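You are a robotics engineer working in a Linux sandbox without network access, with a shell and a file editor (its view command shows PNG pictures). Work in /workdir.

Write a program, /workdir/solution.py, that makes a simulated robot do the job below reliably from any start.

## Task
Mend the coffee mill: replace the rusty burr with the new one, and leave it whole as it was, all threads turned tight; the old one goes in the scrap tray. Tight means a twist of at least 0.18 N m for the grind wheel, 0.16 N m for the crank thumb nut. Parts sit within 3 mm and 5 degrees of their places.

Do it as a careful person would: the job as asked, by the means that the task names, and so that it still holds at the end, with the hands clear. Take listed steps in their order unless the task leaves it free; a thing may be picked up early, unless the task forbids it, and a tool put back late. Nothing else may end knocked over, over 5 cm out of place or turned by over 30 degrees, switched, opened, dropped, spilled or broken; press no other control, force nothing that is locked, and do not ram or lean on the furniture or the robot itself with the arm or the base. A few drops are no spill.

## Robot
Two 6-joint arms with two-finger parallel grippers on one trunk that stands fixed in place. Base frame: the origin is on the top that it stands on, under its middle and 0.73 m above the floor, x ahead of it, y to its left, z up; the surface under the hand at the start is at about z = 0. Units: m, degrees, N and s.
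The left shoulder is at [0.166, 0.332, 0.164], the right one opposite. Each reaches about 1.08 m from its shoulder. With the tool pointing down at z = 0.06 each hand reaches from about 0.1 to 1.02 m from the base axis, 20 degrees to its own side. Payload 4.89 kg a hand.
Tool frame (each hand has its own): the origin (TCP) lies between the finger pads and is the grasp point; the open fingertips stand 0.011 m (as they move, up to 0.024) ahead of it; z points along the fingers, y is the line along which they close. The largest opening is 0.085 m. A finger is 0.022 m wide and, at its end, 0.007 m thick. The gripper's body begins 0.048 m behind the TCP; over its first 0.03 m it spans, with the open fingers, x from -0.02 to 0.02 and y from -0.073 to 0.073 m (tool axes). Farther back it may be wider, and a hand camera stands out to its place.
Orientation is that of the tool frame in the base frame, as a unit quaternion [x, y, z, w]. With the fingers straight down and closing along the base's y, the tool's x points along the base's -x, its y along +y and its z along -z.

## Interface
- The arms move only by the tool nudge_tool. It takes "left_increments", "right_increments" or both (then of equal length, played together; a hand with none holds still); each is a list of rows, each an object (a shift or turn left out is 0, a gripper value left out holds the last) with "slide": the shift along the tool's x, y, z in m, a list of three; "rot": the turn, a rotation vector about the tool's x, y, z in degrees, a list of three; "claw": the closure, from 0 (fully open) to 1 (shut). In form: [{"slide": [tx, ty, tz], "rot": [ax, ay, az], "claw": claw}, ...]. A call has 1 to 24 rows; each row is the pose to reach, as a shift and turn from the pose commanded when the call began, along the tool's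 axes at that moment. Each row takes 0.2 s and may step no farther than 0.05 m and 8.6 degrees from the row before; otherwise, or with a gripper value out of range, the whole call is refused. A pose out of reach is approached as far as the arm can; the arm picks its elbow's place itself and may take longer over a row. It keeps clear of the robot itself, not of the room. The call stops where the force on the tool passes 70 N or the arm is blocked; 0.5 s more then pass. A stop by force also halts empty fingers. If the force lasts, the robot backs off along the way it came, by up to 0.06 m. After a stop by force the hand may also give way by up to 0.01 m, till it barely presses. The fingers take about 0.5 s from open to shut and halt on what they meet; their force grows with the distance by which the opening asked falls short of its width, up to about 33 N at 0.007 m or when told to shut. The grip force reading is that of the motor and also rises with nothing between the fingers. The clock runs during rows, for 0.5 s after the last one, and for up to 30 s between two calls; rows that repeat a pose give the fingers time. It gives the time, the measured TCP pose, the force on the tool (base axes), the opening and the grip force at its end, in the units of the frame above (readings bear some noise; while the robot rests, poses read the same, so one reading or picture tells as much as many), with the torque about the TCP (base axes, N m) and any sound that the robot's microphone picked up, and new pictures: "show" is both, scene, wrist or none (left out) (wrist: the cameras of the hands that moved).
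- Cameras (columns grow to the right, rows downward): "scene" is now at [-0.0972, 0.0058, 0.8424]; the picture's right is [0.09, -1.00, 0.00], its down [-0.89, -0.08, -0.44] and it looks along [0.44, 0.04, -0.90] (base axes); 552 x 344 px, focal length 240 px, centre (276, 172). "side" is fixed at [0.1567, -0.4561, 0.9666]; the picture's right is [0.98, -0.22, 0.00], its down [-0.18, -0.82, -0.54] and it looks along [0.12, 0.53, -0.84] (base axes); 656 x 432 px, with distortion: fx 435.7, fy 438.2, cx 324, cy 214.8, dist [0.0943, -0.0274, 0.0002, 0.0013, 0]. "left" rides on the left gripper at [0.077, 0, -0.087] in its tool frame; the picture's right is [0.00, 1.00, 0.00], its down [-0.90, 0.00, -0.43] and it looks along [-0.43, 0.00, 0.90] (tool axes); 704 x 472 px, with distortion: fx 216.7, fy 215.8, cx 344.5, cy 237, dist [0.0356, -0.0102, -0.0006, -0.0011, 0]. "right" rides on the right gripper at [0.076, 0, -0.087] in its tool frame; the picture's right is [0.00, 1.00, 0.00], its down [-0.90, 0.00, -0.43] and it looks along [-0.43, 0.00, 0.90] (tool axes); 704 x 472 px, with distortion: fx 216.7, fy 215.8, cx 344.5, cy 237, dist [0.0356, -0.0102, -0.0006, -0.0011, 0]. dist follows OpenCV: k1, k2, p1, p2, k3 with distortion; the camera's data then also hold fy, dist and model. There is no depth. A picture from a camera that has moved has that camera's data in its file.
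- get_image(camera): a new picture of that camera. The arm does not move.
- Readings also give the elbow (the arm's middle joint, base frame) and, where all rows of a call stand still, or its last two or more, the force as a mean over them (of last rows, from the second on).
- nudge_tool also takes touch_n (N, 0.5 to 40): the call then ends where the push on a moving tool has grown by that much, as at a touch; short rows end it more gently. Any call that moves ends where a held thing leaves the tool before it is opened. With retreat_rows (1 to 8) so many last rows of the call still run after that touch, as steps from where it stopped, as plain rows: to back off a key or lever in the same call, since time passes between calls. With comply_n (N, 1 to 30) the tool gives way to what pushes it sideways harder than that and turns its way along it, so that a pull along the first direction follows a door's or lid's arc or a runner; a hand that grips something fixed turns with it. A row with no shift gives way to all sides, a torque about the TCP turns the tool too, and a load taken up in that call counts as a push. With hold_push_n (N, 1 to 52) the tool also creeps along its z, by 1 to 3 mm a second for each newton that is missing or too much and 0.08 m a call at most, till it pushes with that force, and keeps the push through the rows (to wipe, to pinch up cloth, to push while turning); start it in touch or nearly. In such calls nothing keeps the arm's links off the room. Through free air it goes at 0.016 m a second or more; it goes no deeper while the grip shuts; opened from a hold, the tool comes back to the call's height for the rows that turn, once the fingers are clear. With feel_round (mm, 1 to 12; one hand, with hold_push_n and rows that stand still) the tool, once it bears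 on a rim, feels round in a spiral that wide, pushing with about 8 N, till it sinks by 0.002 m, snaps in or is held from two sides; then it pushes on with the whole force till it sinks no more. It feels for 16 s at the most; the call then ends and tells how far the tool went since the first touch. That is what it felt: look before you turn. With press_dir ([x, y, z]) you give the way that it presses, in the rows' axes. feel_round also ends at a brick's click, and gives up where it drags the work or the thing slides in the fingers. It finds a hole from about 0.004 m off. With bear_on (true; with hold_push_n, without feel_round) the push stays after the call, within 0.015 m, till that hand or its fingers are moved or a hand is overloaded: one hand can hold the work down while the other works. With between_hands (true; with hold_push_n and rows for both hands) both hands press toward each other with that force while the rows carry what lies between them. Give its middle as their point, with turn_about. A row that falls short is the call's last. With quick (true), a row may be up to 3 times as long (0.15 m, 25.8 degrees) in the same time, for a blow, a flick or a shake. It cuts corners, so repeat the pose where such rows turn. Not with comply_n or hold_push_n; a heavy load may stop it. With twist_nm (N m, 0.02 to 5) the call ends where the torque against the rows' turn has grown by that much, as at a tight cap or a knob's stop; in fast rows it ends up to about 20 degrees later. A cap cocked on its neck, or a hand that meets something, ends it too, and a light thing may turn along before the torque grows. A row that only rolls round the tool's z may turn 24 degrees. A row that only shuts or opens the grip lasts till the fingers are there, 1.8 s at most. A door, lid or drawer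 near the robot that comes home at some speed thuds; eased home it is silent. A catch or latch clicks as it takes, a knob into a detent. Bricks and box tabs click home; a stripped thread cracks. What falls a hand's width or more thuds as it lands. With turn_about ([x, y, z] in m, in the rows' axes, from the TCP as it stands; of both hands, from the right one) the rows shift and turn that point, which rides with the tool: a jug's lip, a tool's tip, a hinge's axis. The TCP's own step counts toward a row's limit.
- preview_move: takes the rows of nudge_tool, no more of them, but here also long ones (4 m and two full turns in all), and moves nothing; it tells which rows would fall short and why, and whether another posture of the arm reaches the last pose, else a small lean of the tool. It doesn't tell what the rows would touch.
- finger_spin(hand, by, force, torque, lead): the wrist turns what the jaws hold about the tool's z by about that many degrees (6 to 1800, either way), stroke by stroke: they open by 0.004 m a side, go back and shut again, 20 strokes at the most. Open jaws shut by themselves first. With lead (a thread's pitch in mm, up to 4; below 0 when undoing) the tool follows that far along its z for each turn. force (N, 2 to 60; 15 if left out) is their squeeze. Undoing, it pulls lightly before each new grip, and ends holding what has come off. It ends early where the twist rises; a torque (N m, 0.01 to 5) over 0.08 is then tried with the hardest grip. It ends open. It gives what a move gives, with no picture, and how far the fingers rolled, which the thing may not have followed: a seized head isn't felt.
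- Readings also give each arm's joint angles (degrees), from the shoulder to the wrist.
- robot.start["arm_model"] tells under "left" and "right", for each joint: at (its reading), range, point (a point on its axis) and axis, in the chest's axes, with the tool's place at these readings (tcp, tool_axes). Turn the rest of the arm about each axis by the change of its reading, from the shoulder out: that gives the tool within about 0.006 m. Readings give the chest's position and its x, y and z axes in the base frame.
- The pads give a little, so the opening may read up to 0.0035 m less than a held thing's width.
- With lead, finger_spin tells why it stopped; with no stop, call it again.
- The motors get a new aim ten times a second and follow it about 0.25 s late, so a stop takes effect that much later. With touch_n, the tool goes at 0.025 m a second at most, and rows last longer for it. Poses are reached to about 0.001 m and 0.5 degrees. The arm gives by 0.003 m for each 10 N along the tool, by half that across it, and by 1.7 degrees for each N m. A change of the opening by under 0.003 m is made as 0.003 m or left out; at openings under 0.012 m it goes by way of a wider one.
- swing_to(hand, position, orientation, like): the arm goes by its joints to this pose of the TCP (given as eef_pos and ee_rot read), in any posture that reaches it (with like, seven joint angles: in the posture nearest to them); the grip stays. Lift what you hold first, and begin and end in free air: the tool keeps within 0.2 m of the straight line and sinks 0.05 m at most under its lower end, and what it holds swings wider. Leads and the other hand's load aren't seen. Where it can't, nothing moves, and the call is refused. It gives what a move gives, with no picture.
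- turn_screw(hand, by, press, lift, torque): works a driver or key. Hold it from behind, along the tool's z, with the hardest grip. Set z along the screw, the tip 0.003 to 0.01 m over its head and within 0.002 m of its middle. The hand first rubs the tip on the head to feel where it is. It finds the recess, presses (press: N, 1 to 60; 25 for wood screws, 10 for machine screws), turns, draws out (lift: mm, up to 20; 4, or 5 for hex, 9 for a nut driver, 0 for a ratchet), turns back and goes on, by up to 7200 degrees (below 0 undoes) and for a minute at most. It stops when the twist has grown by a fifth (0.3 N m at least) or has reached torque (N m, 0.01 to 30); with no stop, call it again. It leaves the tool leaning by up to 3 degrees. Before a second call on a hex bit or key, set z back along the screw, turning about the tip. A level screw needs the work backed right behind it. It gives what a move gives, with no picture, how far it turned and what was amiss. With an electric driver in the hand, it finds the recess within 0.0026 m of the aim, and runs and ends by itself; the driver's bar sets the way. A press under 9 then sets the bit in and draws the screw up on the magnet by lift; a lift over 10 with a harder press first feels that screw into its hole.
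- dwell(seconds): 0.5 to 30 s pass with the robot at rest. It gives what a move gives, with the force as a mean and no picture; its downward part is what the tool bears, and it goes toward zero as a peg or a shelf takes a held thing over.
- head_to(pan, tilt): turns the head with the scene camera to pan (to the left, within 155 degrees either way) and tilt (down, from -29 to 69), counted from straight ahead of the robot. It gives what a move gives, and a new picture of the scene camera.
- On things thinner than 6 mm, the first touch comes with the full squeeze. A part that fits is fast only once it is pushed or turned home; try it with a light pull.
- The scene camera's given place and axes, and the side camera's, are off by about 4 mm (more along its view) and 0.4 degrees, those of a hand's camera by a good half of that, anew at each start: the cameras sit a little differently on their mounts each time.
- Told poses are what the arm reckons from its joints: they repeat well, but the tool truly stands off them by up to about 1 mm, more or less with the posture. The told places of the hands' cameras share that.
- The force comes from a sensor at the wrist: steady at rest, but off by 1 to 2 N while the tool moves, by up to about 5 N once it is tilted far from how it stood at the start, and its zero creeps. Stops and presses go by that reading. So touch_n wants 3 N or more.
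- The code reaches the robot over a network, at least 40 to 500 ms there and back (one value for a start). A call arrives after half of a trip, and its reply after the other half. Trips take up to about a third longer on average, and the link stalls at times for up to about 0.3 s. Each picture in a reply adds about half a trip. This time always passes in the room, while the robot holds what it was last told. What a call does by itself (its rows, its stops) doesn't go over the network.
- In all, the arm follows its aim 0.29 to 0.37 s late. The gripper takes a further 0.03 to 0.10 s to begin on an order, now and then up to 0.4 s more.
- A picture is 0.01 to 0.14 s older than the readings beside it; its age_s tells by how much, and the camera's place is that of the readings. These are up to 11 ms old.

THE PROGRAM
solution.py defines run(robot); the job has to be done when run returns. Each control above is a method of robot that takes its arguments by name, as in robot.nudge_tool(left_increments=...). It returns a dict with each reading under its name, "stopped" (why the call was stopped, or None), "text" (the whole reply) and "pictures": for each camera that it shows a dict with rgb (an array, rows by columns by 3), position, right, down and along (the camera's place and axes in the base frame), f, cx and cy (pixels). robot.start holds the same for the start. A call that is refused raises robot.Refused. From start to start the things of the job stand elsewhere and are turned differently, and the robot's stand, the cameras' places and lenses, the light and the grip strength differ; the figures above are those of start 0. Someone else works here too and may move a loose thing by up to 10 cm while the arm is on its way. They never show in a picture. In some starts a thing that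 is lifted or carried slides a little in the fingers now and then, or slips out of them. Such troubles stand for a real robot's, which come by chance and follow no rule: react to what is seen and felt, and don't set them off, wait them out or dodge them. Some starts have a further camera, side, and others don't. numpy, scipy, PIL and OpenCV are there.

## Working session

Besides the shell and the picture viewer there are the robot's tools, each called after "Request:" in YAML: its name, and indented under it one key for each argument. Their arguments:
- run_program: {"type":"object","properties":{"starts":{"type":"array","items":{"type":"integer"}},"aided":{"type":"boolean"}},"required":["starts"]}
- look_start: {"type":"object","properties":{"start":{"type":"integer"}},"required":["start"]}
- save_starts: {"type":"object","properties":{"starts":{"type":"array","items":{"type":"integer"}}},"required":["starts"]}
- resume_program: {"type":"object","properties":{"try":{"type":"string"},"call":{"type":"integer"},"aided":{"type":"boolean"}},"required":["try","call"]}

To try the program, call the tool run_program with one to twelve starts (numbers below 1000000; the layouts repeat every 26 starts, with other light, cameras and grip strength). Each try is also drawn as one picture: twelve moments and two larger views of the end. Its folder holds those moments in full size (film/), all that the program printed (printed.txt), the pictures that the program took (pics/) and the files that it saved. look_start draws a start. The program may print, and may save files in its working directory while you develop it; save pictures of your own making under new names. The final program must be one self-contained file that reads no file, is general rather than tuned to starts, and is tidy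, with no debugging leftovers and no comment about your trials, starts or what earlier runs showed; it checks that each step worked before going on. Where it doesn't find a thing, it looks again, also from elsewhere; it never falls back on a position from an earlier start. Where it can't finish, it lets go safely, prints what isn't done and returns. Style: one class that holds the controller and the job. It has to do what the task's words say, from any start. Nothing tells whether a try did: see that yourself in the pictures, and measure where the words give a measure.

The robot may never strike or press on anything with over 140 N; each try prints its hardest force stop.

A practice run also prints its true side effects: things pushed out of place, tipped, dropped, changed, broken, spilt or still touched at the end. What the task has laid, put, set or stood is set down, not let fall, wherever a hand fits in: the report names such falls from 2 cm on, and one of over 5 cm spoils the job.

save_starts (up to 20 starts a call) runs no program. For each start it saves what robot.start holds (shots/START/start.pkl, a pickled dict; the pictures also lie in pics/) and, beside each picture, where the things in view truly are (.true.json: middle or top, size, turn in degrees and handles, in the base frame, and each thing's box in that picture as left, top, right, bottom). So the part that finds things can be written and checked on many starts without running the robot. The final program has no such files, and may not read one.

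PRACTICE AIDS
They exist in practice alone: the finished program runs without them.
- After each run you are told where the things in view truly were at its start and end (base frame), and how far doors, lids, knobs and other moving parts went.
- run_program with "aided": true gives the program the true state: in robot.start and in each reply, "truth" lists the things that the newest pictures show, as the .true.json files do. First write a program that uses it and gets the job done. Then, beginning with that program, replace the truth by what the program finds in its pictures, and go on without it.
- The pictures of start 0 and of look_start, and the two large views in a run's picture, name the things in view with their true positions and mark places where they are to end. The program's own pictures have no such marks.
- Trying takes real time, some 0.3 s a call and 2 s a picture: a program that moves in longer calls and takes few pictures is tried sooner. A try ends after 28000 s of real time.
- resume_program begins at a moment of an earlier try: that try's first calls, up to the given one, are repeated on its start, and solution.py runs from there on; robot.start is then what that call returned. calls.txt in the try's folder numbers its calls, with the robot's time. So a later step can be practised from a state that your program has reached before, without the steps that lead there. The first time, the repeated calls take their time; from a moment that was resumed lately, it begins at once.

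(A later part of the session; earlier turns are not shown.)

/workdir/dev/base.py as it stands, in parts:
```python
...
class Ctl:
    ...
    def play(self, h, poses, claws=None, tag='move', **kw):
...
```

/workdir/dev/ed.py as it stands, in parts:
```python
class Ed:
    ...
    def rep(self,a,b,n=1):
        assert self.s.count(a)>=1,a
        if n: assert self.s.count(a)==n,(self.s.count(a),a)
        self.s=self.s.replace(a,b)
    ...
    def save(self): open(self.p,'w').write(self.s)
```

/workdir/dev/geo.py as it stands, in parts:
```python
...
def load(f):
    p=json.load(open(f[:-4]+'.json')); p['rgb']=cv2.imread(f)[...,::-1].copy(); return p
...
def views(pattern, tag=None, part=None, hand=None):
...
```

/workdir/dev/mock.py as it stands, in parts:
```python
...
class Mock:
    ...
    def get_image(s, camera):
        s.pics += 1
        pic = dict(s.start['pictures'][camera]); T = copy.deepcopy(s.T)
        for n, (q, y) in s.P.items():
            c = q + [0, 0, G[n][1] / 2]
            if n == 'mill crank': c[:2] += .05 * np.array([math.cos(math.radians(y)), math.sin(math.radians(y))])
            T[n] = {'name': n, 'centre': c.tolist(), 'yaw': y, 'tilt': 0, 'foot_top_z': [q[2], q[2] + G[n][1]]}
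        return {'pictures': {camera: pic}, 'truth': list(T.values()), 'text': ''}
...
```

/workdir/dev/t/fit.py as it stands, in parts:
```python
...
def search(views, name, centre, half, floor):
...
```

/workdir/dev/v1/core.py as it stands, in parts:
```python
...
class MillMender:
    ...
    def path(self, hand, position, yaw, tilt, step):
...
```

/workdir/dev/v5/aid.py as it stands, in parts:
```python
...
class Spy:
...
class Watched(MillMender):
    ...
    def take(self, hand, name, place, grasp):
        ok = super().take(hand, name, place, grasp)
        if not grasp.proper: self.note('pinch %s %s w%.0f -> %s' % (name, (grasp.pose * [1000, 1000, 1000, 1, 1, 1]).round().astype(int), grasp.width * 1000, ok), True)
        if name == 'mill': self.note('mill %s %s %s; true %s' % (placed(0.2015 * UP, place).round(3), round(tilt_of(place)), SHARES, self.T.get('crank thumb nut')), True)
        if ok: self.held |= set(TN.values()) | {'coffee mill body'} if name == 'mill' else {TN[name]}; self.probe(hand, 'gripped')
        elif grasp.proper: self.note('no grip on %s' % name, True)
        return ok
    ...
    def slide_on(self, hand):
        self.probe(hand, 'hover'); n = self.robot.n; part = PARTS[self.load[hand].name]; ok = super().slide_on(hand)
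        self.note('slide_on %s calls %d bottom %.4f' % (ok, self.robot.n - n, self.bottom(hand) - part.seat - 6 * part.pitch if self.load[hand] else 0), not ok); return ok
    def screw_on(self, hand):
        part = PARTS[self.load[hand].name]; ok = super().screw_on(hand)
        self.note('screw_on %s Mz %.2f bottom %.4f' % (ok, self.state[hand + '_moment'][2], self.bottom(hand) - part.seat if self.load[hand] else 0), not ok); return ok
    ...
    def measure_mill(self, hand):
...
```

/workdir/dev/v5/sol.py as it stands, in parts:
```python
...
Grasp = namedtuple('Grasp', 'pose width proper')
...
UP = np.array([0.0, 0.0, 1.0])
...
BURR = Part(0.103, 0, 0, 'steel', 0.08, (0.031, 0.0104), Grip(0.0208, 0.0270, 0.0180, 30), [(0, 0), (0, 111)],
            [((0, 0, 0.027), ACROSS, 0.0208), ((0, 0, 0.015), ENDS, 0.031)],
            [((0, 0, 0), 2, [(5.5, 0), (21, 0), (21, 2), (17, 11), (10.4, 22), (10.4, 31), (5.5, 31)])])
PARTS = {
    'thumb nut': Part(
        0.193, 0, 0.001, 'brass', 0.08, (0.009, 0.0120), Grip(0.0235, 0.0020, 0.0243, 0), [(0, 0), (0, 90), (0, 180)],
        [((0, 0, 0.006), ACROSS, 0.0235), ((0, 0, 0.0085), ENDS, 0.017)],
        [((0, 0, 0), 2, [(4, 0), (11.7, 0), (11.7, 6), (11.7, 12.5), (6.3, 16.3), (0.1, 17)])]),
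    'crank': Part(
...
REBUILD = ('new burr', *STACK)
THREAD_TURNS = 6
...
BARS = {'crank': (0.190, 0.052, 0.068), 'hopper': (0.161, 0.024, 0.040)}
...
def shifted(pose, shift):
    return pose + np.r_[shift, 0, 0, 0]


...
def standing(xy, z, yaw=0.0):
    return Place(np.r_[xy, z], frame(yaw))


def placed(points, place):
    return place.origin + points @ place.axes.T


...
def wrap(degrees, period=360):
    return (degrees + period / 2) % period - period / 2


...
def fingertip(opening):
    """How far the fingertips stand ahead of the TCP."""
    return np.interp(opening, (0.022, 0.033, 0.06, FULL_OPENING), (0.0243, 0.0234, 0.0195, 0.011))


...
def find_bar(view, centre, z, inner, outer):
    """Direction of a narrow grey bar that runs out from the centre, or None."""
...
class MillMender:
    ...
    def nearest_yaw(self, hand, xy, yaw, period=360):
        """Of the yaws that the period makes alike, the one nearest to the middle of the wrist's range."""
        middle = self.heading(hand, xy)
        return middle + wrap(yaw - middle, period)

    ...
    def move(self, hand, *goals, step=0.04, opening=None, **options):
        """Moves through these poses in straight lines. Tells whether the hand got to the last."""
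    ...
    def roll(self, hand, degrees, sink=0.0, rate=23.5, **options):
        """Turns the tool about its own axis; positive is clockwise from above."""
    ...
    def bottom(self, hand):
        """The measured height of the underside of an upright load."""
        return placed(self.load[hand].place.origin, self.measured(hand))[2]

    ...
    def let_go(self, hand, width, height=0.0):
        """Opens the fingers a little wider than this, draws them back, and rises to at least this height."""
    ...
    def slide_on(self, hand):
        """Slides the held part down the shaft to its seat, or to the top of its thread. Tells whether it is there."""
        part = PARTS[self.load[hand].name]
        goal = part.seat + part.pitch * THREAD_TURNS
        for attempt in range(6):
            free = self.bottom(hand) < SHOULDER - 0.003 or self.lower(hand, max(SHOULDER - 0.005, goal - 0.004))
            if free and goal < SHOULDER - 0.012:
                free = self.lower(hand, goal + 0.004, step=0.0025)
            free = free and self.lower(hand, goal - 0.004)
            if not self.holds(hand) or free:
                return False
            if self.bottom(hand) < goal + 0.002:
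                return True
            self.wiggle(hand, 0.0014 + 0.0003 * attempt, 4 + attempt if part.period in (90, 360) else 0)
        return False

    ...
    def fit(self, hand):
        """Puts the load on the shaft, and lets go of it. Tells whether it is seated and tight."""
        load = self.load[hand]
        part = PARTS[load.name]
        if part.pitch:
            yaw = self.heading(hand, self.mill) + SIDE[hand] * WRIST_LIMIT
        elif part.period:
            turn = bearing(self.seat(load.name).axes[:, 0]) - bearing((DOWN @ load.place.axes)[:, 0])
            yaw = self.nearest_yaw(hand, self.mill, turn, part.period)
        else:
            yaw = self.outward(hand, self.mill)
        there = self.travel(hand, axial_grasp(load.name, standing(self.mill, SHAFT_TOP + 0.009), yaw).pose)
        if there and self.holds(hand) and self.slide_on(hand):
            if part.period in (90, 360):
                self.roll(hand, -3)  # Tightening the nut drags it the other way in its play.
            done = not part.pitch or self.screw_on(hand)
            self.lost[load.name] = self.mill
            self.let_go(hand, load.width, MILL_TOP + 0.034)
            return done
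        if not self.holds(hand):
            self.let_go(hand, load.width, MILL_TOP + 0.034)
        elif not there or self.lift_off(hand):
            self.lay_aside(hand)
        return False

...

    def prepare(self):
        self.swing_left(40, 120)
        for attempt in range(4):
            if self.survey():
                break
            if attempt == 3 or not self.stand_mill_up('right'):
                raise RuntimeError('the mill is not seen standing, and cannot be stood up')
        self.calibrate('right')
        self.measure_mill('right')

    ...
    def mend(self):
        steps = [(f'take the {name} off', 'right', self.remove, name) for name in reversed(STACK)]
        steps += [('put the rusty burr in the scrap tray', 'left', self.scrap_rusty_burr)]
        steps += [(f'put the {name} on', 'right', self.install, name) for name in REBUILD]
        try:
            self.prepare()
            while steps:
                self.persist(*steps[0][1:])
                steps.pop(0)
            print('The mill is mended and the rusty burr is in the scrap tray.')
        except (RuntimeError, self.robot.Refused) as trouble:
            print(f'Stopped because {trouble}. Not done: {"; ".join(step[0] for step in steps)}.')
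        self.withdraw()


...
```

Request:
run_program:
  starts: [161,162,163]
  aided: true

```text
start 161: the program ran to its end; ended at 1288 s after 657 calls; force stops 0; side effects: none; picture: runs/041_start161/film.png
truly, at the start (base frame, m): coffee mill body middle [0.277, -0.079, 0.102], turned -72.0 degrees; new burr middle [0.243, -0.288, 0.02], turned -68.0 degrees; mill hopper middle [0.277, -0.079, 0.133], turned -72.0 degrees; lock collar middle [0.277, -0.08, 0.176], turned -72.0 degrees; mill crank middle [0.293, -0.126, 0.203], turned -72.0 degrees; grind wheel middle [0.277, -0.079, 0.168], turned -72.0 degrees; crank thumb nut middle [0.277, -0.079, 0.201], turned -72.0 degrees; rusty burr middle [0.277, -0.079, 0.119], turned -72.0 degrees; cmill scrap top [0.24, 0.424, 0.004], turned -103.0 degrees; coffee mill leaflet middle [0.618, 0.053, 0.133], turned -87.0 degrees
truly, at the end (base frame, m): coffee mill body middle [0.277, -0.081, 0.102], turned -71.0 degrees; new burr middle [0.277, -0.081, 0.119], turned 86.0 degrees; mill hopper middle [0.277, -0.081, 0.133], turned -71.0 degrees; lock collar middle [0.277, -0.081, 0.176], turned 20.0 degrees; mill crank middle [0.291, -0.129, 0.203], turned -74.0 degrees; grind wheel middle [0.277, -0.081, 0.167], turned 56.0 degrees; crank thumb nut middle [0.277, -0.081, 0.201], turned -162.0 degrees; rusty burr middle [0.248, 0.425, 0.02], turned -127.0 degrees; cmill scrap top [0.24, 0.424, 0.004], turned -103.0 degrees; coffee mill drawer middle [0.258, -0.088, 0.028], slid to 0.0 (shut 0.0, open 0.06); coffee mill leaflet middle [0.618, 0.053, 0.133], turned -87.0 degrees; blue parts tray middle [0.243, -0.288, 0.006], turned -68.0 degrees
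truly, parts that move: coffee mill drawer slides from 0 (shut) to 60 (open) mm: 0 at the start, 0 to 0 on the way, 0 at the end
263 slide_on False calls 24 bottom 0.0067
322 slide_on False calls 26 bottom 0.0062
417 no grip on wheel
421 MOVED grind wheel [0.441, -0.37, 0.005] -121.0 -> [0.349, -0.384, 0.005] -122.0 tilt 0
448 LOST wheel at [ 0.35  -0.385  0.056] in ['pick_up', 'install']
c0:0.00:0/0/-71.0 -3:0.01:3/1/-71.0 332:0.02:0/4/-71.0 332:0.03:0/4/-71.0 332:-0.01:0/4/-71.0 332:-0.04:0/4/-71.0 332:0.00:0/4/-71.0 332:-0.03:0/1/-71.0 78:-0.03:-1/1/-71.0 254:-0.06:-1/0/-71.0 2:0.16:-1/0/-71.0 2:0.16:-1/0/-71.0 2:0.18:-2/0/-71.0 2:0.20:-2/0/-71.0 2:0.25:-2/0/-71.0 2:0.26:-3/0/-71.0 2:0.37:-3/0/-71.0 The mill is mended and the rusty burr is in the scrap tray.

start 162: the program ran to its end; ended at 931 s after 506 calls; force stops 0; side effects: none; picture: runs/041_start162/film.png
truly, at the start (base frame, m): coffee mill body middle [0.329, -0.139, 0.102], turned -67.0 degrees; new burr middle [0.257, -0.342, 0.02], turned -74.0 degrees; mill hopper middle [0.329, -0.139, 0.133], turned -67.0 degrees; lock collar middle [0.329, -0.139, 0.176], turned -67.0 degrees; mill crank middle [0.349, -0.185, 0.203], turned -67.0 degrees; grind wheel middle [0.329, -0.139, 0.168], turned -67.0 degrees; crank thumb nut middle [0.329, -0.139, 0.201], turned -67.0 degrees; rusty burr middle [0.329, -0.139, 0.119], turned -67.0 degrees; cmill scrap top [0.224, 0.386, 0.004], turned -114.0 degrees; coffee mill drawer middle [0.31, -0.147, 0.028], slid to 0.0 (shut 0.0, open 0.06)
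truly, at the end (base frame, m): coffee mill body middle [0.342, -0.137, 0.102], turned -73.0 degrees; new burr middle [0.342, -0.137, 0.119], turned -57.0 degrees; mill hopper middle [0.342, -0.136, 0.133], turned -73.0 degrees; lock collar middle [0.342, -0.137, 0.176], turned 18.0 degrees; mill crank middle [0.354, -0.184, 0.203], turned -76.0 degrees; grind wheel middle [0.342, -0.137, 0.167], turned -146.0 degrees; crank thumb nut middle [0.342, -0.137, 0.201], turned 177.0 degrees; rusty burr middle [0.234, 0.387, 0.02], turned -119.0 degrees; cmill scrap top [0.224, 0.386, 0.004], turned -114.0 degrees; coffee mill drawer middle [0.322, -0.143, 0.028], slid to 0.0 (shut 0.0, open 0.06); coffee mill leaflet middle [0.626, 0.046, 0.133], turned -93.0 degrees; blue parts tray middle [0.257, -0.342, 0.006], turned -74.0 degrees
truly, parts that move: coffee mill drawer slides from 0 (shut) to 60 (open) mm: 0 at the start, 0 to 0 on the way, 0 at the end
c0:0.01:0/0/-73.0 -3:0.02:3/0/-73.0 332:0.04:0/4/-73.0 332:0.03:0/4/-73.0 332:0.04:0/4/-73.0 332:0.05:0/4/-73.0 332:0.05:0/4/-73.0 332:0.04:-1/1/-73.0 78:0.05:-1/1/-73.0 254:-0.10:-1/0/-73.0 2:0.16:-1/0/-73.0 2:0.17:-1/0/-73.0 2:0.18:-1/0/-73.0 2:0.20:-2/0/-73.0 2:0.26:-2/0/-73.0 2:0.29:-2/0/-73.0 2:0.27:-3/0/-73.0 2:0.34:-3/0/-73.0 The mill is mended and the rusty burr is in the scrap tray.

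start 163: the program ran to its end; ended at 892 s after 515 calls; force stops 0; side effects: none; picture: runs/041_start163/film.png
truly, at the start (base frame, m): coffee mill body middle [0.23, -0.083, 0.102], turned -144.0 degrees; new burr middle [0.239, -0.302, 0.02], turned -114.0 degrees; mill hopper middle [0.23, -0.083, 0.133], turned -144.0 degrees; lock collar middle [0.23, -0.084, 0.176], turned -144.0 degrees; mill crank middle [0.19, -0.112, 0.203], turned -144.0 degrees; grind wheel middle [0.23, -0.083, 0.168], turned -144.0 degrees; crank thumb nut middle [0.23, -0.083, 0.201], turned -144.0 degrees; rusty burr middle [0.23, -0.083, 0.119], turned -144.0 degrees; cmill scrap top [0.283, 0.352, 0.004], turned -89.0 degrees; coffee mill leaflet middle [0.648, 0.066, 0.133], turned -88.0 degrees
truly, at the end (base frame, m): coffee mill body middle [0.235, -0.088, 0.102], turned -146.0 degrees; new burr middle [0.235, -0.088, 0.119], turned -84.0 degrees; mill hopper middle [0.235, -0.088, 0.133], turned -147.0 degrees; lock collar middle [0.235, -0.088, 0.176], turned -55.0 degrees; mill crank middle [0.193, -0.113, 0.203], turned -150.0 degrees; grind wheel middle [0.235, -0.088, 0.167], turned 136.0 degrees; crank thumb nut middle [0.235, -0.088, 0.201], turned 72.0 degrees; rusty burr middle [0.291, 0.347, 0.02], turned 135.0 degrees; cmill scrap top [0.283, 0.352, 0.004], turned -89.0 degrees; coffee mill drawer middle [0.224, -0.071, 0.028], slid to 0.0 (shut 0.0, open 0.06); blue parts tray middle [0.239, -0.302, 0.006], turned -114.0 degrees; coffee mill leaflet middle [0.648, 0.066, 0.133], turned -88.0 degrees
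truly, parts that move: coffee mill drawer slides from 0 (shut) to 60 (open) mm: 0 at the start, 0 to 0 on the way, 0 at the end
299 LOST wheel at [0.21  0.119 0.055] in ['pick_up', 'install']
c0:0.06:0/3/-145.0 -3:-0.11:2/2/-145.0 332:0.05:0/4/-146.0 332:0.05:0/4/-146.0 332:0.04:0/4/-146.0 332:0.03:0/4/-146.0 332:0.04:0/4/-146.0 332:0.05:-1/1/-146.0 78:0.04:-1/1/-146.0 254:-0.12:-2/0/-146.0 2:0.16:-2/0/-146.0 2:0.15:-2/0/-146.0 2:0.09:-2/0/-146.0 2:0.06:-2/0/-146.0 2:-0.03:-2/0/-146.0 2:0.08:-2/0/-146.0 2:0.19:-2/0/-146.0 2:0.20:-3/0/-146.0 2:0.21:-3/0/-146.0 2:0.27:-3/0/-146.0 2:0.27:-3/0/-146.0 2:0.32:-4/0/-146.0 The mill is mended and the rusty burr is in the scrap tray.
```

```bash
cd /workdir && grep -n "" runs/041_start161/calls.log | awk -F: '$1>205 && $1<262' | cut -d: -f2- | cut -c1-150 | sed 's/stopped in row/STOP/; s/(right hand): the force.*//' ; grep -n "^#" runs/041_start161/calls.log | awk -F: '$1>262 && $1<400' | cut -c1-160
```

```text
213 t455 rusty burr swing_left<scrap_rusty_burr l [0.3267 0.3564 0.3394] F[0.6 -0.1 -0.4] M[0 0.08 0.01] w60.5 j -16 -36 -14 
214 t457 rusty burr swing_left<scrap_rusty_burr l [0.4732 0.5046 0.4194] F[0.4 0 -0.4] M[0.02 0.05 0] w60.5 j -30 -11 0 
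215 t460 rusty burr swing_left<scrap_rusty_burr l [-0.025 0.833 0.4201] F[0.6 -0.1 -0.3] M[0.02 0.09 0.03] w60.5 j -120 -12 -0 
216 t464 rusty burr travel<view_mill<measure_mill r [0.3177 -0.0154 0.263] F[-0.2 -0.2 -0.4] M[0.03 0 -0.01] w60.5 j 41 -3 -16 
217 t465 rusty burr travel<view_mill<measure_mill r [0.3184 -0.0157 0.2607] F[-0.8 -0.4 -0.2] M[0.03 -0.1 -0.01] w60.5 j 41 -3 -16 
# mill err [ 0.1 -0.1] yaw -0.5 top None / None
220 t468 new burr travel<look_down<inspect r [0.3036 -0.2504 0.1201] F[-0.6 0 0.2] M[-0.02 -0.05 -0.01] w60.5 j 8 -25 -27 
221 t470 new burr travel<look_down<inspect r [0.3042 -0.2503 0.1026] F[-0.8 -0.4 0.3] M[0.04 -0.1 -0.01] w60.5 j 8 -23 -27 
224 t472 new burr travel<inspect<find r [0.3047 -0.2501 0.1198] F[-0.5 -0.1 -0.7] M[-0.01 -0.05 -0.03] w60.5 j 8 -25 -27 
225 t473 new burr travel<inspect<find r [0.2588 -0.1843 0.1534] F[-0.6 -0.5 -0.3] M[0.07 -0.07 -0.01] w60.5 j 24 -26 -11 
228 t476 new burr travel<inspect<find r [0.3442 -0.3082 0.1125] F[-0.6 0.3 0.1] M[-0.07 -0.06 -0.01] w60.5 j -5 -22 -40 
229 t477 new burr travel<inspect<find r [0.3445 -0.3072 0.1025] F[-0.9 -0.2 0.2] M[0.02 -0.11 -0.01] w60.5 j -4 -21 -39 
# inspect new burr [ 0.242 -0.294] 0.004 share 0.78/0 c0.62 c0.85 c0.81 -> [ 0.243 -0.288]
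# found new burr at [ 0.243 -0.288] err [0.4 0.2] yaw 0.0 floor 0.004/0.004 tilt 0/0 calls 12
232 t480 new burr travel<take<pick_up r [0.2595 -0.2764 0.0739] F[-0.2 -0.7 0.6] M[0.13 -0.03 -0.02] w35.4 j 14 -6 -19 
233 t482 new burr travel<take<pick_up r [0.2592 -0.2759 0.0659] F[-0.3 -0.3 1.2] M[0.11 -0.06 0] w35.4 j 14 -5 -19 
234 t484 new burr take<pick_up<install r [0.2515 -0.2827 0.0462] F[-0.5 -0.5 0.6] M[0.12 -0.04 0] w35.4 j 14 -4 -19 
235 t485 new burr jaws<take<pick_up r [0.2504 -0.2826 0.0468] F[-0.8 0.2 1.6] M[0.14 -0.05 0.01] w21.1 j 14 -4 -19 
236 t486 new burr pick_up<install r [0.2508 -0.2827 0.0764] F[-0.2 -0.5 -1] M[0.08 -0.02 -0.02] w20.7 j 14 -8 -19 
# route z [ 9  9  9 11 17 19 23 27 28 28] gaps [54 40 28 28 34 29 42 32 28 26]
237 t488 new burr travel<fit<install r [0.2501 -0.2827 0.0876] F[-0.5 -0.7 -1.2] M[0.1 -0.02 -0.01] w20.7 j 14 -10 -19 
238 t491 new burr travel<fit<install r [0.2834 -0.0727 0.2763] F[0.2 -0.3 -1] M[0.07 0.05 -0.01] w20.7 j 43 6 -13 
239 t492 new burr travel<fit<install r [0.283 -0.0726 0.2553] F[-0.7 -0.4 -0.9] M[0.1 -0.07 0.04] w20.7 j 43 6 -13 
240 t497 new burr lower<slide_on<fit r [0.2835 -0.0728 0.2346] F[-0.3 -0.2 -0.9] M[0.07 -0.01 0.02] w20.7 j 43 7 -13 
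241 t499 new burr lower<slide_on<fit r [0.2833 -0.0729 0.2286] F[-0.3 -0.3 -0.6] M[0.08 -0.01 0.02] w20.7 j 43 7 -13 
242 t504 new burr lower<slide_on<fit r [0.2833 -0.0726 0.177] F[-0.3 -0.4 -0.7] M[0.12 0.01 -0.01] w20.7 j 43 9 -13 
243 t507 new burr lower<slide_on<fit r [0.2831 -0.0728 0.1538] F[0.4 -0.1 0.8] M[0.08 0.03 0.01] w20.7 j 43 10 -13 STOP 11 (right hand): the
244 t508 new burr wiggle<slide_on<fit r [0.2831 -0.0728 0.1537] F[-0.4 -0.9 2.8] M[0.09 -0.03 0.01] w20.7 j 43 10 -13 
245 t514 new burr wiggle<slide_on<fit r [0.2836 -0.073 0.1536] F[-0.9 -0.9 3.9] M[0.04 0.07 0.03] w20.7 j 43 10 -13 
246 t516 new burr lower<slide_on<fit r [0.2835 -0.073 0.1537] F[-0.4 -0.3 0.6] M[0.06 0.03 0] w20.7 j 43 10 -13 STOP 1 (right hand): the for
247 t517 new burr wiggle<slide_on<fit r [0.2836 -0.0729 0.1536] F[-0.7 -0.9 3.1] M[0.09 0.07 0.02] w20.7 j 43 10 -13 
248 t522 new burr wiggle<slide_on<fit r [0.2839 -0.0731 0.1533] F[-1.1 -1.5 6.9] M[0.02 0.12 -0.03] w20.7 j 42 10 -13 
249 t524 new burr lower<slide_on<fit r [0.2839 -0.073 0.1534] F[0 -0.2 1] M[0.12 0.03 -0.02] w20.7 j 43 10 -13 STOP 1 (right hand): the forc
250 t525 new burr wiggle<slide_on<fit r [0.284 -0.073 0.1533] F[-0.5 -1 4.1] M[0.07 0.08 0] w20.7 j 43 10 -13 
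251 t531 new burr wiggle<slide_on<fit r [0.2842 -0.073 0.1532] F[1.9 -0.9 6.4] M[0.03 0.15 -0.02] w20.7 j 43 10 -13 
252 t532 new burr lower<slide_on<fit r [0.2842 -0.073 0.1531] F[1.6 -1.4 9.6] M[0.04 0.12 0.01] w20.7 j 43 10 -13 
253 t533 new burr lower<slide_on<fit r [0.2842 -0.073 0.1532] F[0 -0.2 0.6] M[0.06 0 0.01] w20.7 j 43 10 -13 STOP 4 
254 t534 new burr wiggle<slide_on<fit r [0.2834 -0.0731 0.1531] F[0.3 -0.7 2.7] M[0.01 0.06 -0.03] w20.7 j 43 10 -13 
255 t540 new burr wiggle<slide_on<fit r [0.284 -0.0733 0.1529] F[-0.5 -1.1 6.9] M[0 0.16 -0.04] w20.7 j 43 10 -13 
256 t541 new burr lower<slide_on<fit r [0.2839 -0.0732 0.1528] F[1.8 -1.6 9.5] M[0.02 0.15 -0.01] w20.7 j 43 10 -13 
257 t543 new burr lower<slide_on<fit r [0.2839 -0.0731 0.1529] F[0.3 0.3 1] M[0.05 0.03 0] w20.7 j 43 10 -13 STOP 4 
258 t544 new burr wiggle<slide_on<fit r [0.283 -0.0732 0.1527] F[0.3 -0.3 2.6] M[-0.06 0.11 -0.03] w20.7 j 43 10 -13 
259 t550 new burr wiggle<slide_on<fit r [0.2835 -0.0731 0.1524] F[1.7 -2.7 6.5] M[0.03 0.11 0.03] w20.7 j 43 10 -13 
260 t551 new burr lower<slide_on<fit r [0.2835 -0.0731 0.1524] F[1.8 -1.5 9.3] M[0 0.16 0.02] w20.7 j 43 10 -13 
261 t552 new burr lower<slide_on<fit r [0.2835 -0.073 0.1524] F[-0.3 -0.1 0.6] M[0.07 -0.03 0.04] w20.7 j 43 10 -13 STOP 4 (right hand): the
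262 t554 new burr wiggle<slide_on<fit r [0.283 -0.0731 0.1524] F[1.3 -0.3 3] M[0.08 0.06 0.01] w20.7 j 43 10 -13 
263 t559 new burr wiggle<slide_on<fit r [0.2836 -0.0733 0.1522] F[1.6 -2.5 6.9] M[0.01 0.06 0.07] w20.7 j 43 10 -13 
# slide_on False calls 24 bottom 0.0067
264 t564 new burr lower<lift_off<fit r [0.283 -0.0734 0.2314] F[-0.4 -0.5 -1.6] M[0.06 0.01 0] w20.7 j 43 7 -13 
265 t566 new burr lower<lift_off<fit r [0.2826 -0.0737 0.2549] F[0.1 -0.8 -1.6] M[0.08 0.09 -0.04] w20.7 j 43 6 -13 
# set_down new burr [154  68  63  64   0  30] tilt 0
# route z [27 27 27 17 17 17  9  9  9] gaps [25 25 26 20 20 29 41 43 50]
267 t568 new burr travel<set_down<lay_aside r [0.2824 -0.0739 0.2747] F[-0.2 -0.6 -1.7] M[0.05 0.04 -0.01] w20.7 j 43 5 -13 
268 t572 new burr travel<set_down<lay_aside r [0.1537 0.0671 0.087] F[0.2 -0.9 -1.2] M[0.14 0.07 -0.04] w20.7 j 64 25 -0 
269 t573 new burr travel<set_down<lay_aside r [0.1537 0.0671 0.0626] F[0.1 -0.9 -0.8] M[0.14 0.06 -0.04] w20.7 j 64 26 -0 
270 t576 new burr set_down<lay_aside<fit r [0.1539 0.0673 0.0493] F[0.4 0.1 0.5] M[0.04 0.07 -0.01] w20.7 j 64 28 -0 STOP 9 (right hand): th
266:# mill err [-0.4 -0.5] yaw 0.0 top None / None
273:# inspect new burr [0.15 0.06] 0.000 share 0.72/0 c0.72 c0.66 c0.68 -> [0.15  0.058]
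274:# found new burr at [0.15  0.058] err [-0.2 -1.3] yaw 0.0 floor 0.000/0.000 tilt 0/0 calls 12
280:# route z [ 9  9  9  9  9  9  9  9  9  9 11 13 17 19 21 23 27 28 28] gaps [43 45 47 48 48 46 44 41 37 32 31 36 31 38 39 40 29 27 26]
310:# slide_on False calls 26 bottom 0.0062
313:# set_down new burr [ 519 -341   63   -7    0   30] tilt 0
314:# route z [27 27 27 17 17 23 23 23 23 23  9  9  9] gaps [25 25 33 20 21 37 27 17 22 31 30 28 18]
323:# mill err [-0.2 -0.6] yaw -0.2 top None / None
329:# inspect new burr [ 0.51 -0.34] 0.000 share 0.69/0 c0.69 c0.81 c0.68 -> [ 0.511 -0.339]
330:# found new burr at [ 0.511 -0.339] err [ 0.8 -0.4] yaw 0.0 floor 0.000/0.000 tilt 0/0 calls 11
337:# route z [ 9  9 15 23 23 23 23 19 17 17 27 28 28] gaps [18 32 30 27 14 16 27 30 21 20 33 26 26]
348:# slide_on True calls 7 bottom 0.0006
353:# mill err [ 0.2 -0.4] yaw -0.2 top new burr / new burr
358:# inspect hopper [0.22 0.21] 0.000 share 0.83/0 c0.52 c0.53 c0.50 -> [0.222 0.209]
359:# found hopper at [0.222 0.209] err [ 0.6 -1.7] yaw -0.1 floor 0.000/0.000 tilt 0/0 calls 10
360:# cpu 3.1 (['reaches', 'easiest', 'pick_up', 'install'], 'hopper')
366:# route z [12 12 12 12 12 14 20 20 28 30 30 30] gaps [80 59 42 29 28 37 35 21 42 26 18 25]
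375:# slide_on True calls 5 bottom 0.0006
380:# mill err [-0.1  0.5] yaw -0.2 top hopper / hopper
386:# inspect wheel [ 0.44 -0.37] 0.000 share 0.86/0 c0.78 c0.83 c0.89 -> [ 0.442 -0.37 ]
387:# found wheel at [ 0.442 -0.37 ] err [ 0.8 -0. ] yaw 0.0 floor 0.000/0.000 tilt 0/0 calls 11
395:# no grip on wheel
398:# MOVED grind wheel [0.441, -0.37, 0.005] -121.0 -> [0.349, -0.384, 0.005] -122.0 tilt 0
```

```bash
cd /workdir && cat > dev/t/by.py <<'E'
import json,sys,glob,re
rows=[]
for d in sorted(glob.glob('runs/0[2-4]*')):
    try: L=open(d+'/calls.log').read().split('\n'); V=[json.loads(l) for l in open(d+'/views.jsonl')]
    except Exception: continue
    last=None; stops=[]
    for i,l in enumerate(L):
        if l[:1].isdigit():
            last=l
            if 'new burr lower<slide_on' in l and 'stopped' in l: stops.append(float(re.search(r'\[(.*?)\]',l).group(1).split()[2]))
        if l.startswith('# slide_on') and 'new burr' in last:
            n=int(last.split()[0]); rel=None
            for v in V:
                T={t['name']:t for t in v['truth']}
                if v['tag']=='hover' and v['load']=='new burr' and 0<n-v['n']<30 and 'new burr' in T and 'coffee mill body' in T: rel=(T['new burr']['yaw']-T['coffee mill body']['yaw'])%360
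            rows.append((d[5:],l[11:],rel,stops[:3])); stops=[]
for r in rows:
    if r[3] and r[3][0]<0.2 and (len(r[3])>1): print(r)
print(len(rows)); print(sorted((int(r[2]),r[3][-1] if r[3] else None) for r in rows if r[2] is not None))
E
python3 dev/t/by.py; python3 - <<'E'
import json
for l in open('/workdir/runs/041_start161/views.jsonl'):
    v=json.loads(l); T={t['name']:t for t in v['truth']}
    if 215<v['n']<365 and 'new burr' in T: print(v['n'],v['tag'],T['new burr']['centre'],T['new burr']['yaw'],T['new burr']['tilt'])
E
```

```text
('028_start140', 'False calls 27 bottom 0.0034', 57.0, [0.1502, 0.1504, 0.1503])
('041_start161', 'False calls 24 bottom 0.0067', None, [0.1538, 0.1537, 0.1534])
('041_start161', 'False calls 26 bottom 0.0062', None, [0.1529, 0.1528, 0.1526])
46
[(5, 0.1457), (10, 0.1456), (20, 0.1456), (45, 0.1451), (45, 0.1458), (46, 0.1453), (57, 0.1503), (61, 0.1455), (63, 0.1456), (71, 0.1451), (78, 0.1459), (114, 0.1456), (114, 0.1462), (115, 0.1459), (140, 0.1461), (200, 0.1457), (218, 0.2467), (251, 0.2468), (262, 0.146), (263, 0.1446), (263, 0.1453), (263, 0.2191), (268, 0.1456), (290, 0.2332), (291, 0.145), (348, 0.1457), (351, 0.1452), (359, 0.1453), (359, 0.1454)]
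218 measure_mill [0.243, -0.288, 0.02] -68.0 0
222 inspect [0.243, -0.288, 0.02] -68.0 0
226 inspect [0.243, -0.288, 0.02] -68.0 0
230 inspect [0.243, -0.288, 0.02] -68.0 0
275 measure_mill [0.15, 0.059, 0.016] -44.0 0
279 inspect [0.15, 0.059, 0.016] -44.0 0
283 inspect [0.15, 0.059, 0.016] -44.0 0
287 inspect [0.15, 0.059, 0.016] -44.0 0
334 measure_mill [0.51, -0.339, 0.016] 29.0 0
338 inspect [0.51, -0.339, 0.016] 29.0 0
341 inspect [0.51, -0.339, 0.016] 29.0 0
345 inspect [0.51, -0.339, 0.016] 29.0 0
```

```bash
cd /workdir && grep -n "new burr" runs/041_start161/calls.log | awk -F: '$1>274 && $1<352' | grep -v wiggle | cut -d: -f2- | cut -c1-130 | sed 's/stopped in row/STOP/' | sed -n '3,16p;32,60p'; ls runs/041_start161/pics | grep -E "^(21|22|27|28|33|34|36|37)" | grep png | tr '\n' ' '
```

```text
291 t604 new burr take<pick_up<install r [0.1525 0.0494 0.0423] F[-1.7 -1.1 0.5] M[0.09 -0.21 -0.15] w35.7 j 50 13 130 
292 t605 new burr jaws<take<pick_up r [0.1525 0.0493 0.0425] F[-1.3 -0.6 0.4] M[0.11 -0.21 -0.15] w20.7 j 50 13 130 
293 t607 new burr pick_up<install r [0.1518 0.049 0.0729] F[-1.8 -0.7 -1.4] M[0.07 -0.21 -0.16] w20.7 j 50 7 130 
294 t608 new burr travel<fit<install r [0.1516 0.0489 0.0873] F[-1.9 -0.7 -1.4] M[0.07 -0.22 -0.16] w20.7 j 50 4 130 
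295 t613 new burr travel<fit<install r [0.2838 -0.0739 0.2759] F[-0.5 -0.5 -1.4] M[0.06 0 0.01] w20.7 j 42 6 -13 
296 t614 new burr travel<fit<install r [0.2835 -0.0741 0.2555] F[-0.1 -0.3 -0.9] M[0.08 0.02 0] w20.7 j 42 6 -13 
297 t619 new burr lower<slide_on<fit r [0.2837 -0.0737 0.2344] F[-0.4 -0.7 -1] M[0.13 -0.01 0.02] w20.7 j 42 7 -13 
298 t621 new burr lower<slide_on<fit r [0.2836 -0.0735 0.2287] F[-0.6 -0.3 -0.8] M[0.15 -0.04 0.02] w20.7 j 42 7 -13 
299 t626 new burr lower<slide_on<fit r [0.2833 -0.074 0.1766] F[-0.4 -0.5 -0.9] M[0.12 0 0.01] w20.7 j 42 9 -13 
300 t629 new burr lower<slide_on<fit r [0.2835 -0.074 0.1529] F[-0.3 -0.4 0.4] M[0.09 0.03 0.01] w20.7 j 42 10 -13 STOP 
303 t637 new burr lower<slide_on<fit r [0.2843 -0.0738 0.1527] F[-1.9 -2.5 9.7] M[0.02 0.09 -0.01] w20.7 j 42 10 -13 
304 t639 new burr lower<slide_on<fit r [0.2843 -0.0737 0.1528] F[0.1 -0.1 0.6] M[0.06 0.04 0.01] w20.7 j 42 10 -13 STOP 
307 t647 new burr lower<slide_on<fit r [0.2842 -0.0741 0.1526] F[1.4 -1.2 9.4] M[0 0.11 0.02] w20.7 j 42 10 -13 
308 t648 new burr lower<slide_on<fit r [0.2842 -0.074 0.1526] F[0.1 -0.1 0.9] M[0.04 0.03 0.01] w20.7 j 42 10 -13 STOP 4
332 t706 new burr travel<view_mill<measure_mill r [0.5347 -0.3425 0.135] F[-1.7 -0.6 0.7] M[0.08 -0.22 -0.06] w33.7 j -7 20 -0 
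333 t710 new burr travel<view_mill<measure_mill r [0.3206 -0.0163 0.2604] F[-0.1 -0.2 -0.3] M[0.03 0.01 -0.01] w60.5 j 41 -3 -16 
336 t715 new burr travel<look_down<inspect r [0.5857 -0.3263 0.1098] F[-1 0.5 -0.1] M[-0.09 -0.1 0] w60.5 j -5 13 -14 
337 t716 new burr travel<look_down<inspect r [0.5856 -0.3264 0.0971] F[-0.7 -0.1 -0.1] M[0 -0.06 0.01] w60.5 j -4 14 -14 
340 t719 new burr travel<inspect<find r [0.574 -0.2572 0.0973] F[-1 -0.3 -0.4] M[0.04 -0.12 -0.01] w60.5 j 3 15 -7 
343 t722 new burr travel<inspect<find r [0.5979 -0.3951 0.1177] F[-1 0.2 -0.5] M[-0.06 -0.09 -0.01] w60.5 j -12 13 -22 
344 t723 new burr travel<inspect<find r [0.5983 -0.3951 0.0977] F[-0.7 -0.2 0.5] M[0.01 -0.07 0] w60.5 j -12 15 -22 
# inspect new burr [ 0.51 -0.34] 0.000 share 0.69/0 c0.69 c0.81 c0.68 -> [ 0.511 -0.339]
# found new burr at [ 0.511 -0.339] err [ 0.8 -0.4] yaw 0.0 floor 0.000/0.000 tilt 0/0 calls 11
347 t726 new burr travel<take<pick_up r [0.5979 -0.3951 0.1176] F[-1.1 -0.5 -0.4] M[0.04 -0.13 -0.01] w60.5 j -12 13 -22 
348 t728 new burr travel<take<pick_up r [0.5302 -0.3355 0.1314] F[-0.9 -0.6 1] M[0.09 -0.13 -0.03] w35.7 j -3 20 -11 
349 t729 new burr travel<take<pick_up r [0.53 -0.3359 0.0613] F[-1.1 -0.7 1.4] M[0.12 -0.18 -0.02] w35.7 j -3 25 -11 
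350 t731 new burr take<pick_up<install r [0.5197 -0.3377 0.042] F[-1.1 -0.4 0.9] M[0.07 -0.16 -0.02] w35.7 j -3 25 -11 
351 t733 new burr jaws<take<pick_up r [0.5197 -0.3377 0.0422] F[-1.1 -0.2 1.1] M[0.1 -0.14 -0.02] w22.1 j -3 25 -12 
352 t734 new burr pick_up<install r [0.5194 -0.3377 0.0726] F[-1.1 -0.9 -1] M[0.12 -0.12 -0.05] w22.1 j -3 23 -12 
353 t736 new burr travel<fit<install r [0.5197 -0.3376 0.0874] F[-1 -0.8 -0.9] M[0.1 -0.11 -0.04] w22.1 j -3 22 -12 
354 t740 new burr travel<fit<install r [0.2827 -0.0752 0.2752] F[0.3 -0.7 -1.2] M[0.12 0.08 -0.03] w21.8 j 42 5 -13 
355 t741 new burr travel<fit<install r [0.283 -0.0752 0.2557] F[-0.6 -0.5 -1.2] M[0.07 -0.02 0.03] w21.8 j 42 6 -13 
356 t746 new burr lower<slide_on<fit r [0.2832 -0.0752 0.2353] F[-0.3 -0.7 -0.7] M[0.13 0 0.01] w21.8 j 42 6 -13 
357 t748 new burr lower<slide_on<fit r [0.2831 -0.0748 0.2282] F[0.2 0.3 -1.2] M[0.11 0 0.02] w21.8 j 42 6 -13 
358 t752 new burr lower<slide_on<fit r [0.2831 -0.075 0.2027] F[-0.4 -0.4 -0.9] M[0.08 -0.01 0.02] w21.8 j 42 8 -13 STOP
361 t764 new burr lower<slide_on<fit r [0.2829 -0.0755 0.1497] F[-0.3 -0.4 -0.9] M[0.08 -0.01 0.01] w21.8 j 42 10 -13 
362 t766 new burr lower<slide_on<fit r [0.2827 -0.0755 0.1462] F[-0.6 -0.5 0.8] M[0.12 -0.06 0.03] w21.8 j 42 10 -13 stopped in ro
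363 t767 new burr jaws<let_go<fit r [0.2827 -0.0755 0.1462] F[-0.1 -0.4 0.5] M[0.08 0.02 0] w34.7 j 42 10 -13 
364 t770 new burr let_go<fit<install r [0.2908 -0.0626 0.2603] F[0.1 -0.6 -0.2] M[0.07 0.06 -0.03] w34.7 j 43 8 -13 
365 t772 new burr travel<measure_mill<install r [0.321 -0.0182 0.2604] F[-0.6 -0.3 -0.2] M[0.02 -0.08 -0.01] w59.8 j 41 -3 -16 
210_left.png 213_left.png 216_left.png 220_left.png 222_left.png 224_left.png 227_left.png 273_right.png 330_right.png 335_right.png 
```

```bash
cd /workdir && cat dev/ed.py; mkdir -p dev/v6 && cp dev/v5/*.py dev/v6/ && python3 - <<'E'
import sys; sys.path.insert(0,'dev')
from ed import Ed
e=Ed('dev/v6/sol.py')
e.rep("""            if part.period in (90, 360):
                self.roll(hand, -3)  # Tightening the nut drags it the other way in its play.
""","")
e.rep("""        part = PARTS[self.load[hand].name]
        goal = part.seat + part.pitch * THREAD_TURNS
        for attempt""","""        part = PARTS[self.load[hand].name]
        goal = part.seat + part.pitch * THREAD_TURNS
        slack = 0.010 if part is BURR else 0.002  # The burr's slanted grip lets it sag a long way.
        for attempt""")
e.rep("if self.bottom(hand) < goal + 0.002:","if self.bottom(hand) < goal + slack:")
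e.rep("""    def prepare(self):""","""    def square_crank(self):
        \"\"\"Tightening the nut drags the crank round in its play; this leads it back by its knob.\"\"\"
        point, _, width = PARTS['crank'].pinches[0]
        for _ in range(2):
            bar = find_bar(self.mill_view, self.mill, *BARS['crank'])
            if bar is None or abs(wrap(bar - self.mill_yaw)) < 1.5:
                return
            places = [standing(self.mill, PARTS['crank'].seat, yaw) for yaw in (bar, self.mill_yaw)]
            now, straight = (placed(point + (fingertip(width) - 0.007) * UP, place) for place in places)
            pose = np.r_[now, self.nearest_yaw('right', now, bar, 180), 0, 0]
            if self.take('right', 'crank', places[0], Grasp(pose, width, False)):
                self.move('right', shifted(pose, straight - now), step=0.001, touch_n=8)
                self.let_go('right', width)
            self.measure_mill('right')

    def prepare(self):""")
e.rep("""name) for name in REBUILD]
        try:""","""name) for name in REBUILD]
        steps += [('set the crank straight', 'right', self.square_crank)]
        try:""")
e.save()
E
cat > dev/v6/cp.py <<'E'


class CrankProbe(Watched):
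    def peek(self, tag):
        truth = self.robot.get_image(camera='scene').get('truth', []); T = {t['name']: t for t in truth}
        bar = find_bar(self.mill_view, self.mill, *BARS['crank'])
        print(tag, self.robot.n, 'mine %.1f' % wrap(bar - self.mill_yaw), [T.get(n, {}).get('yaw') for n in ('coffee mill body', 'mill crank', 'lock collar', 'crank thumb nut', 'grind wheel')])
    def square_crank(self):
        self.peek('before'); super().square_crank(); self.peek('after')

def run(robot):
    CrankProbe(Spy(robot)).mend()
E
cat dev/v6/sol.py dev/v6/aid.py dev/v6/cp.py > solution.py; python3 -c "import solution"
```

```text
class Ed:
    def __init__(self,p): self.p=p; self.s=open(p).read()
    def rep(self,a,b,n=1):
        assert self.s.count(a)>=1,a
        if n: assert self.s.count(a)==n,(self.s.count(a),a)
        self.s=self.s.replace(a,b)
    def between(self,a,b,new):
        assert self.s.count(a)==1,(self.s.count(a),a)
        i=self.s.index(a); j=self.s.index(b,i); self.s=self.s[:i]+new+self.s[j:]
    def save(self): open(self.p,'w').write(self.s)
```

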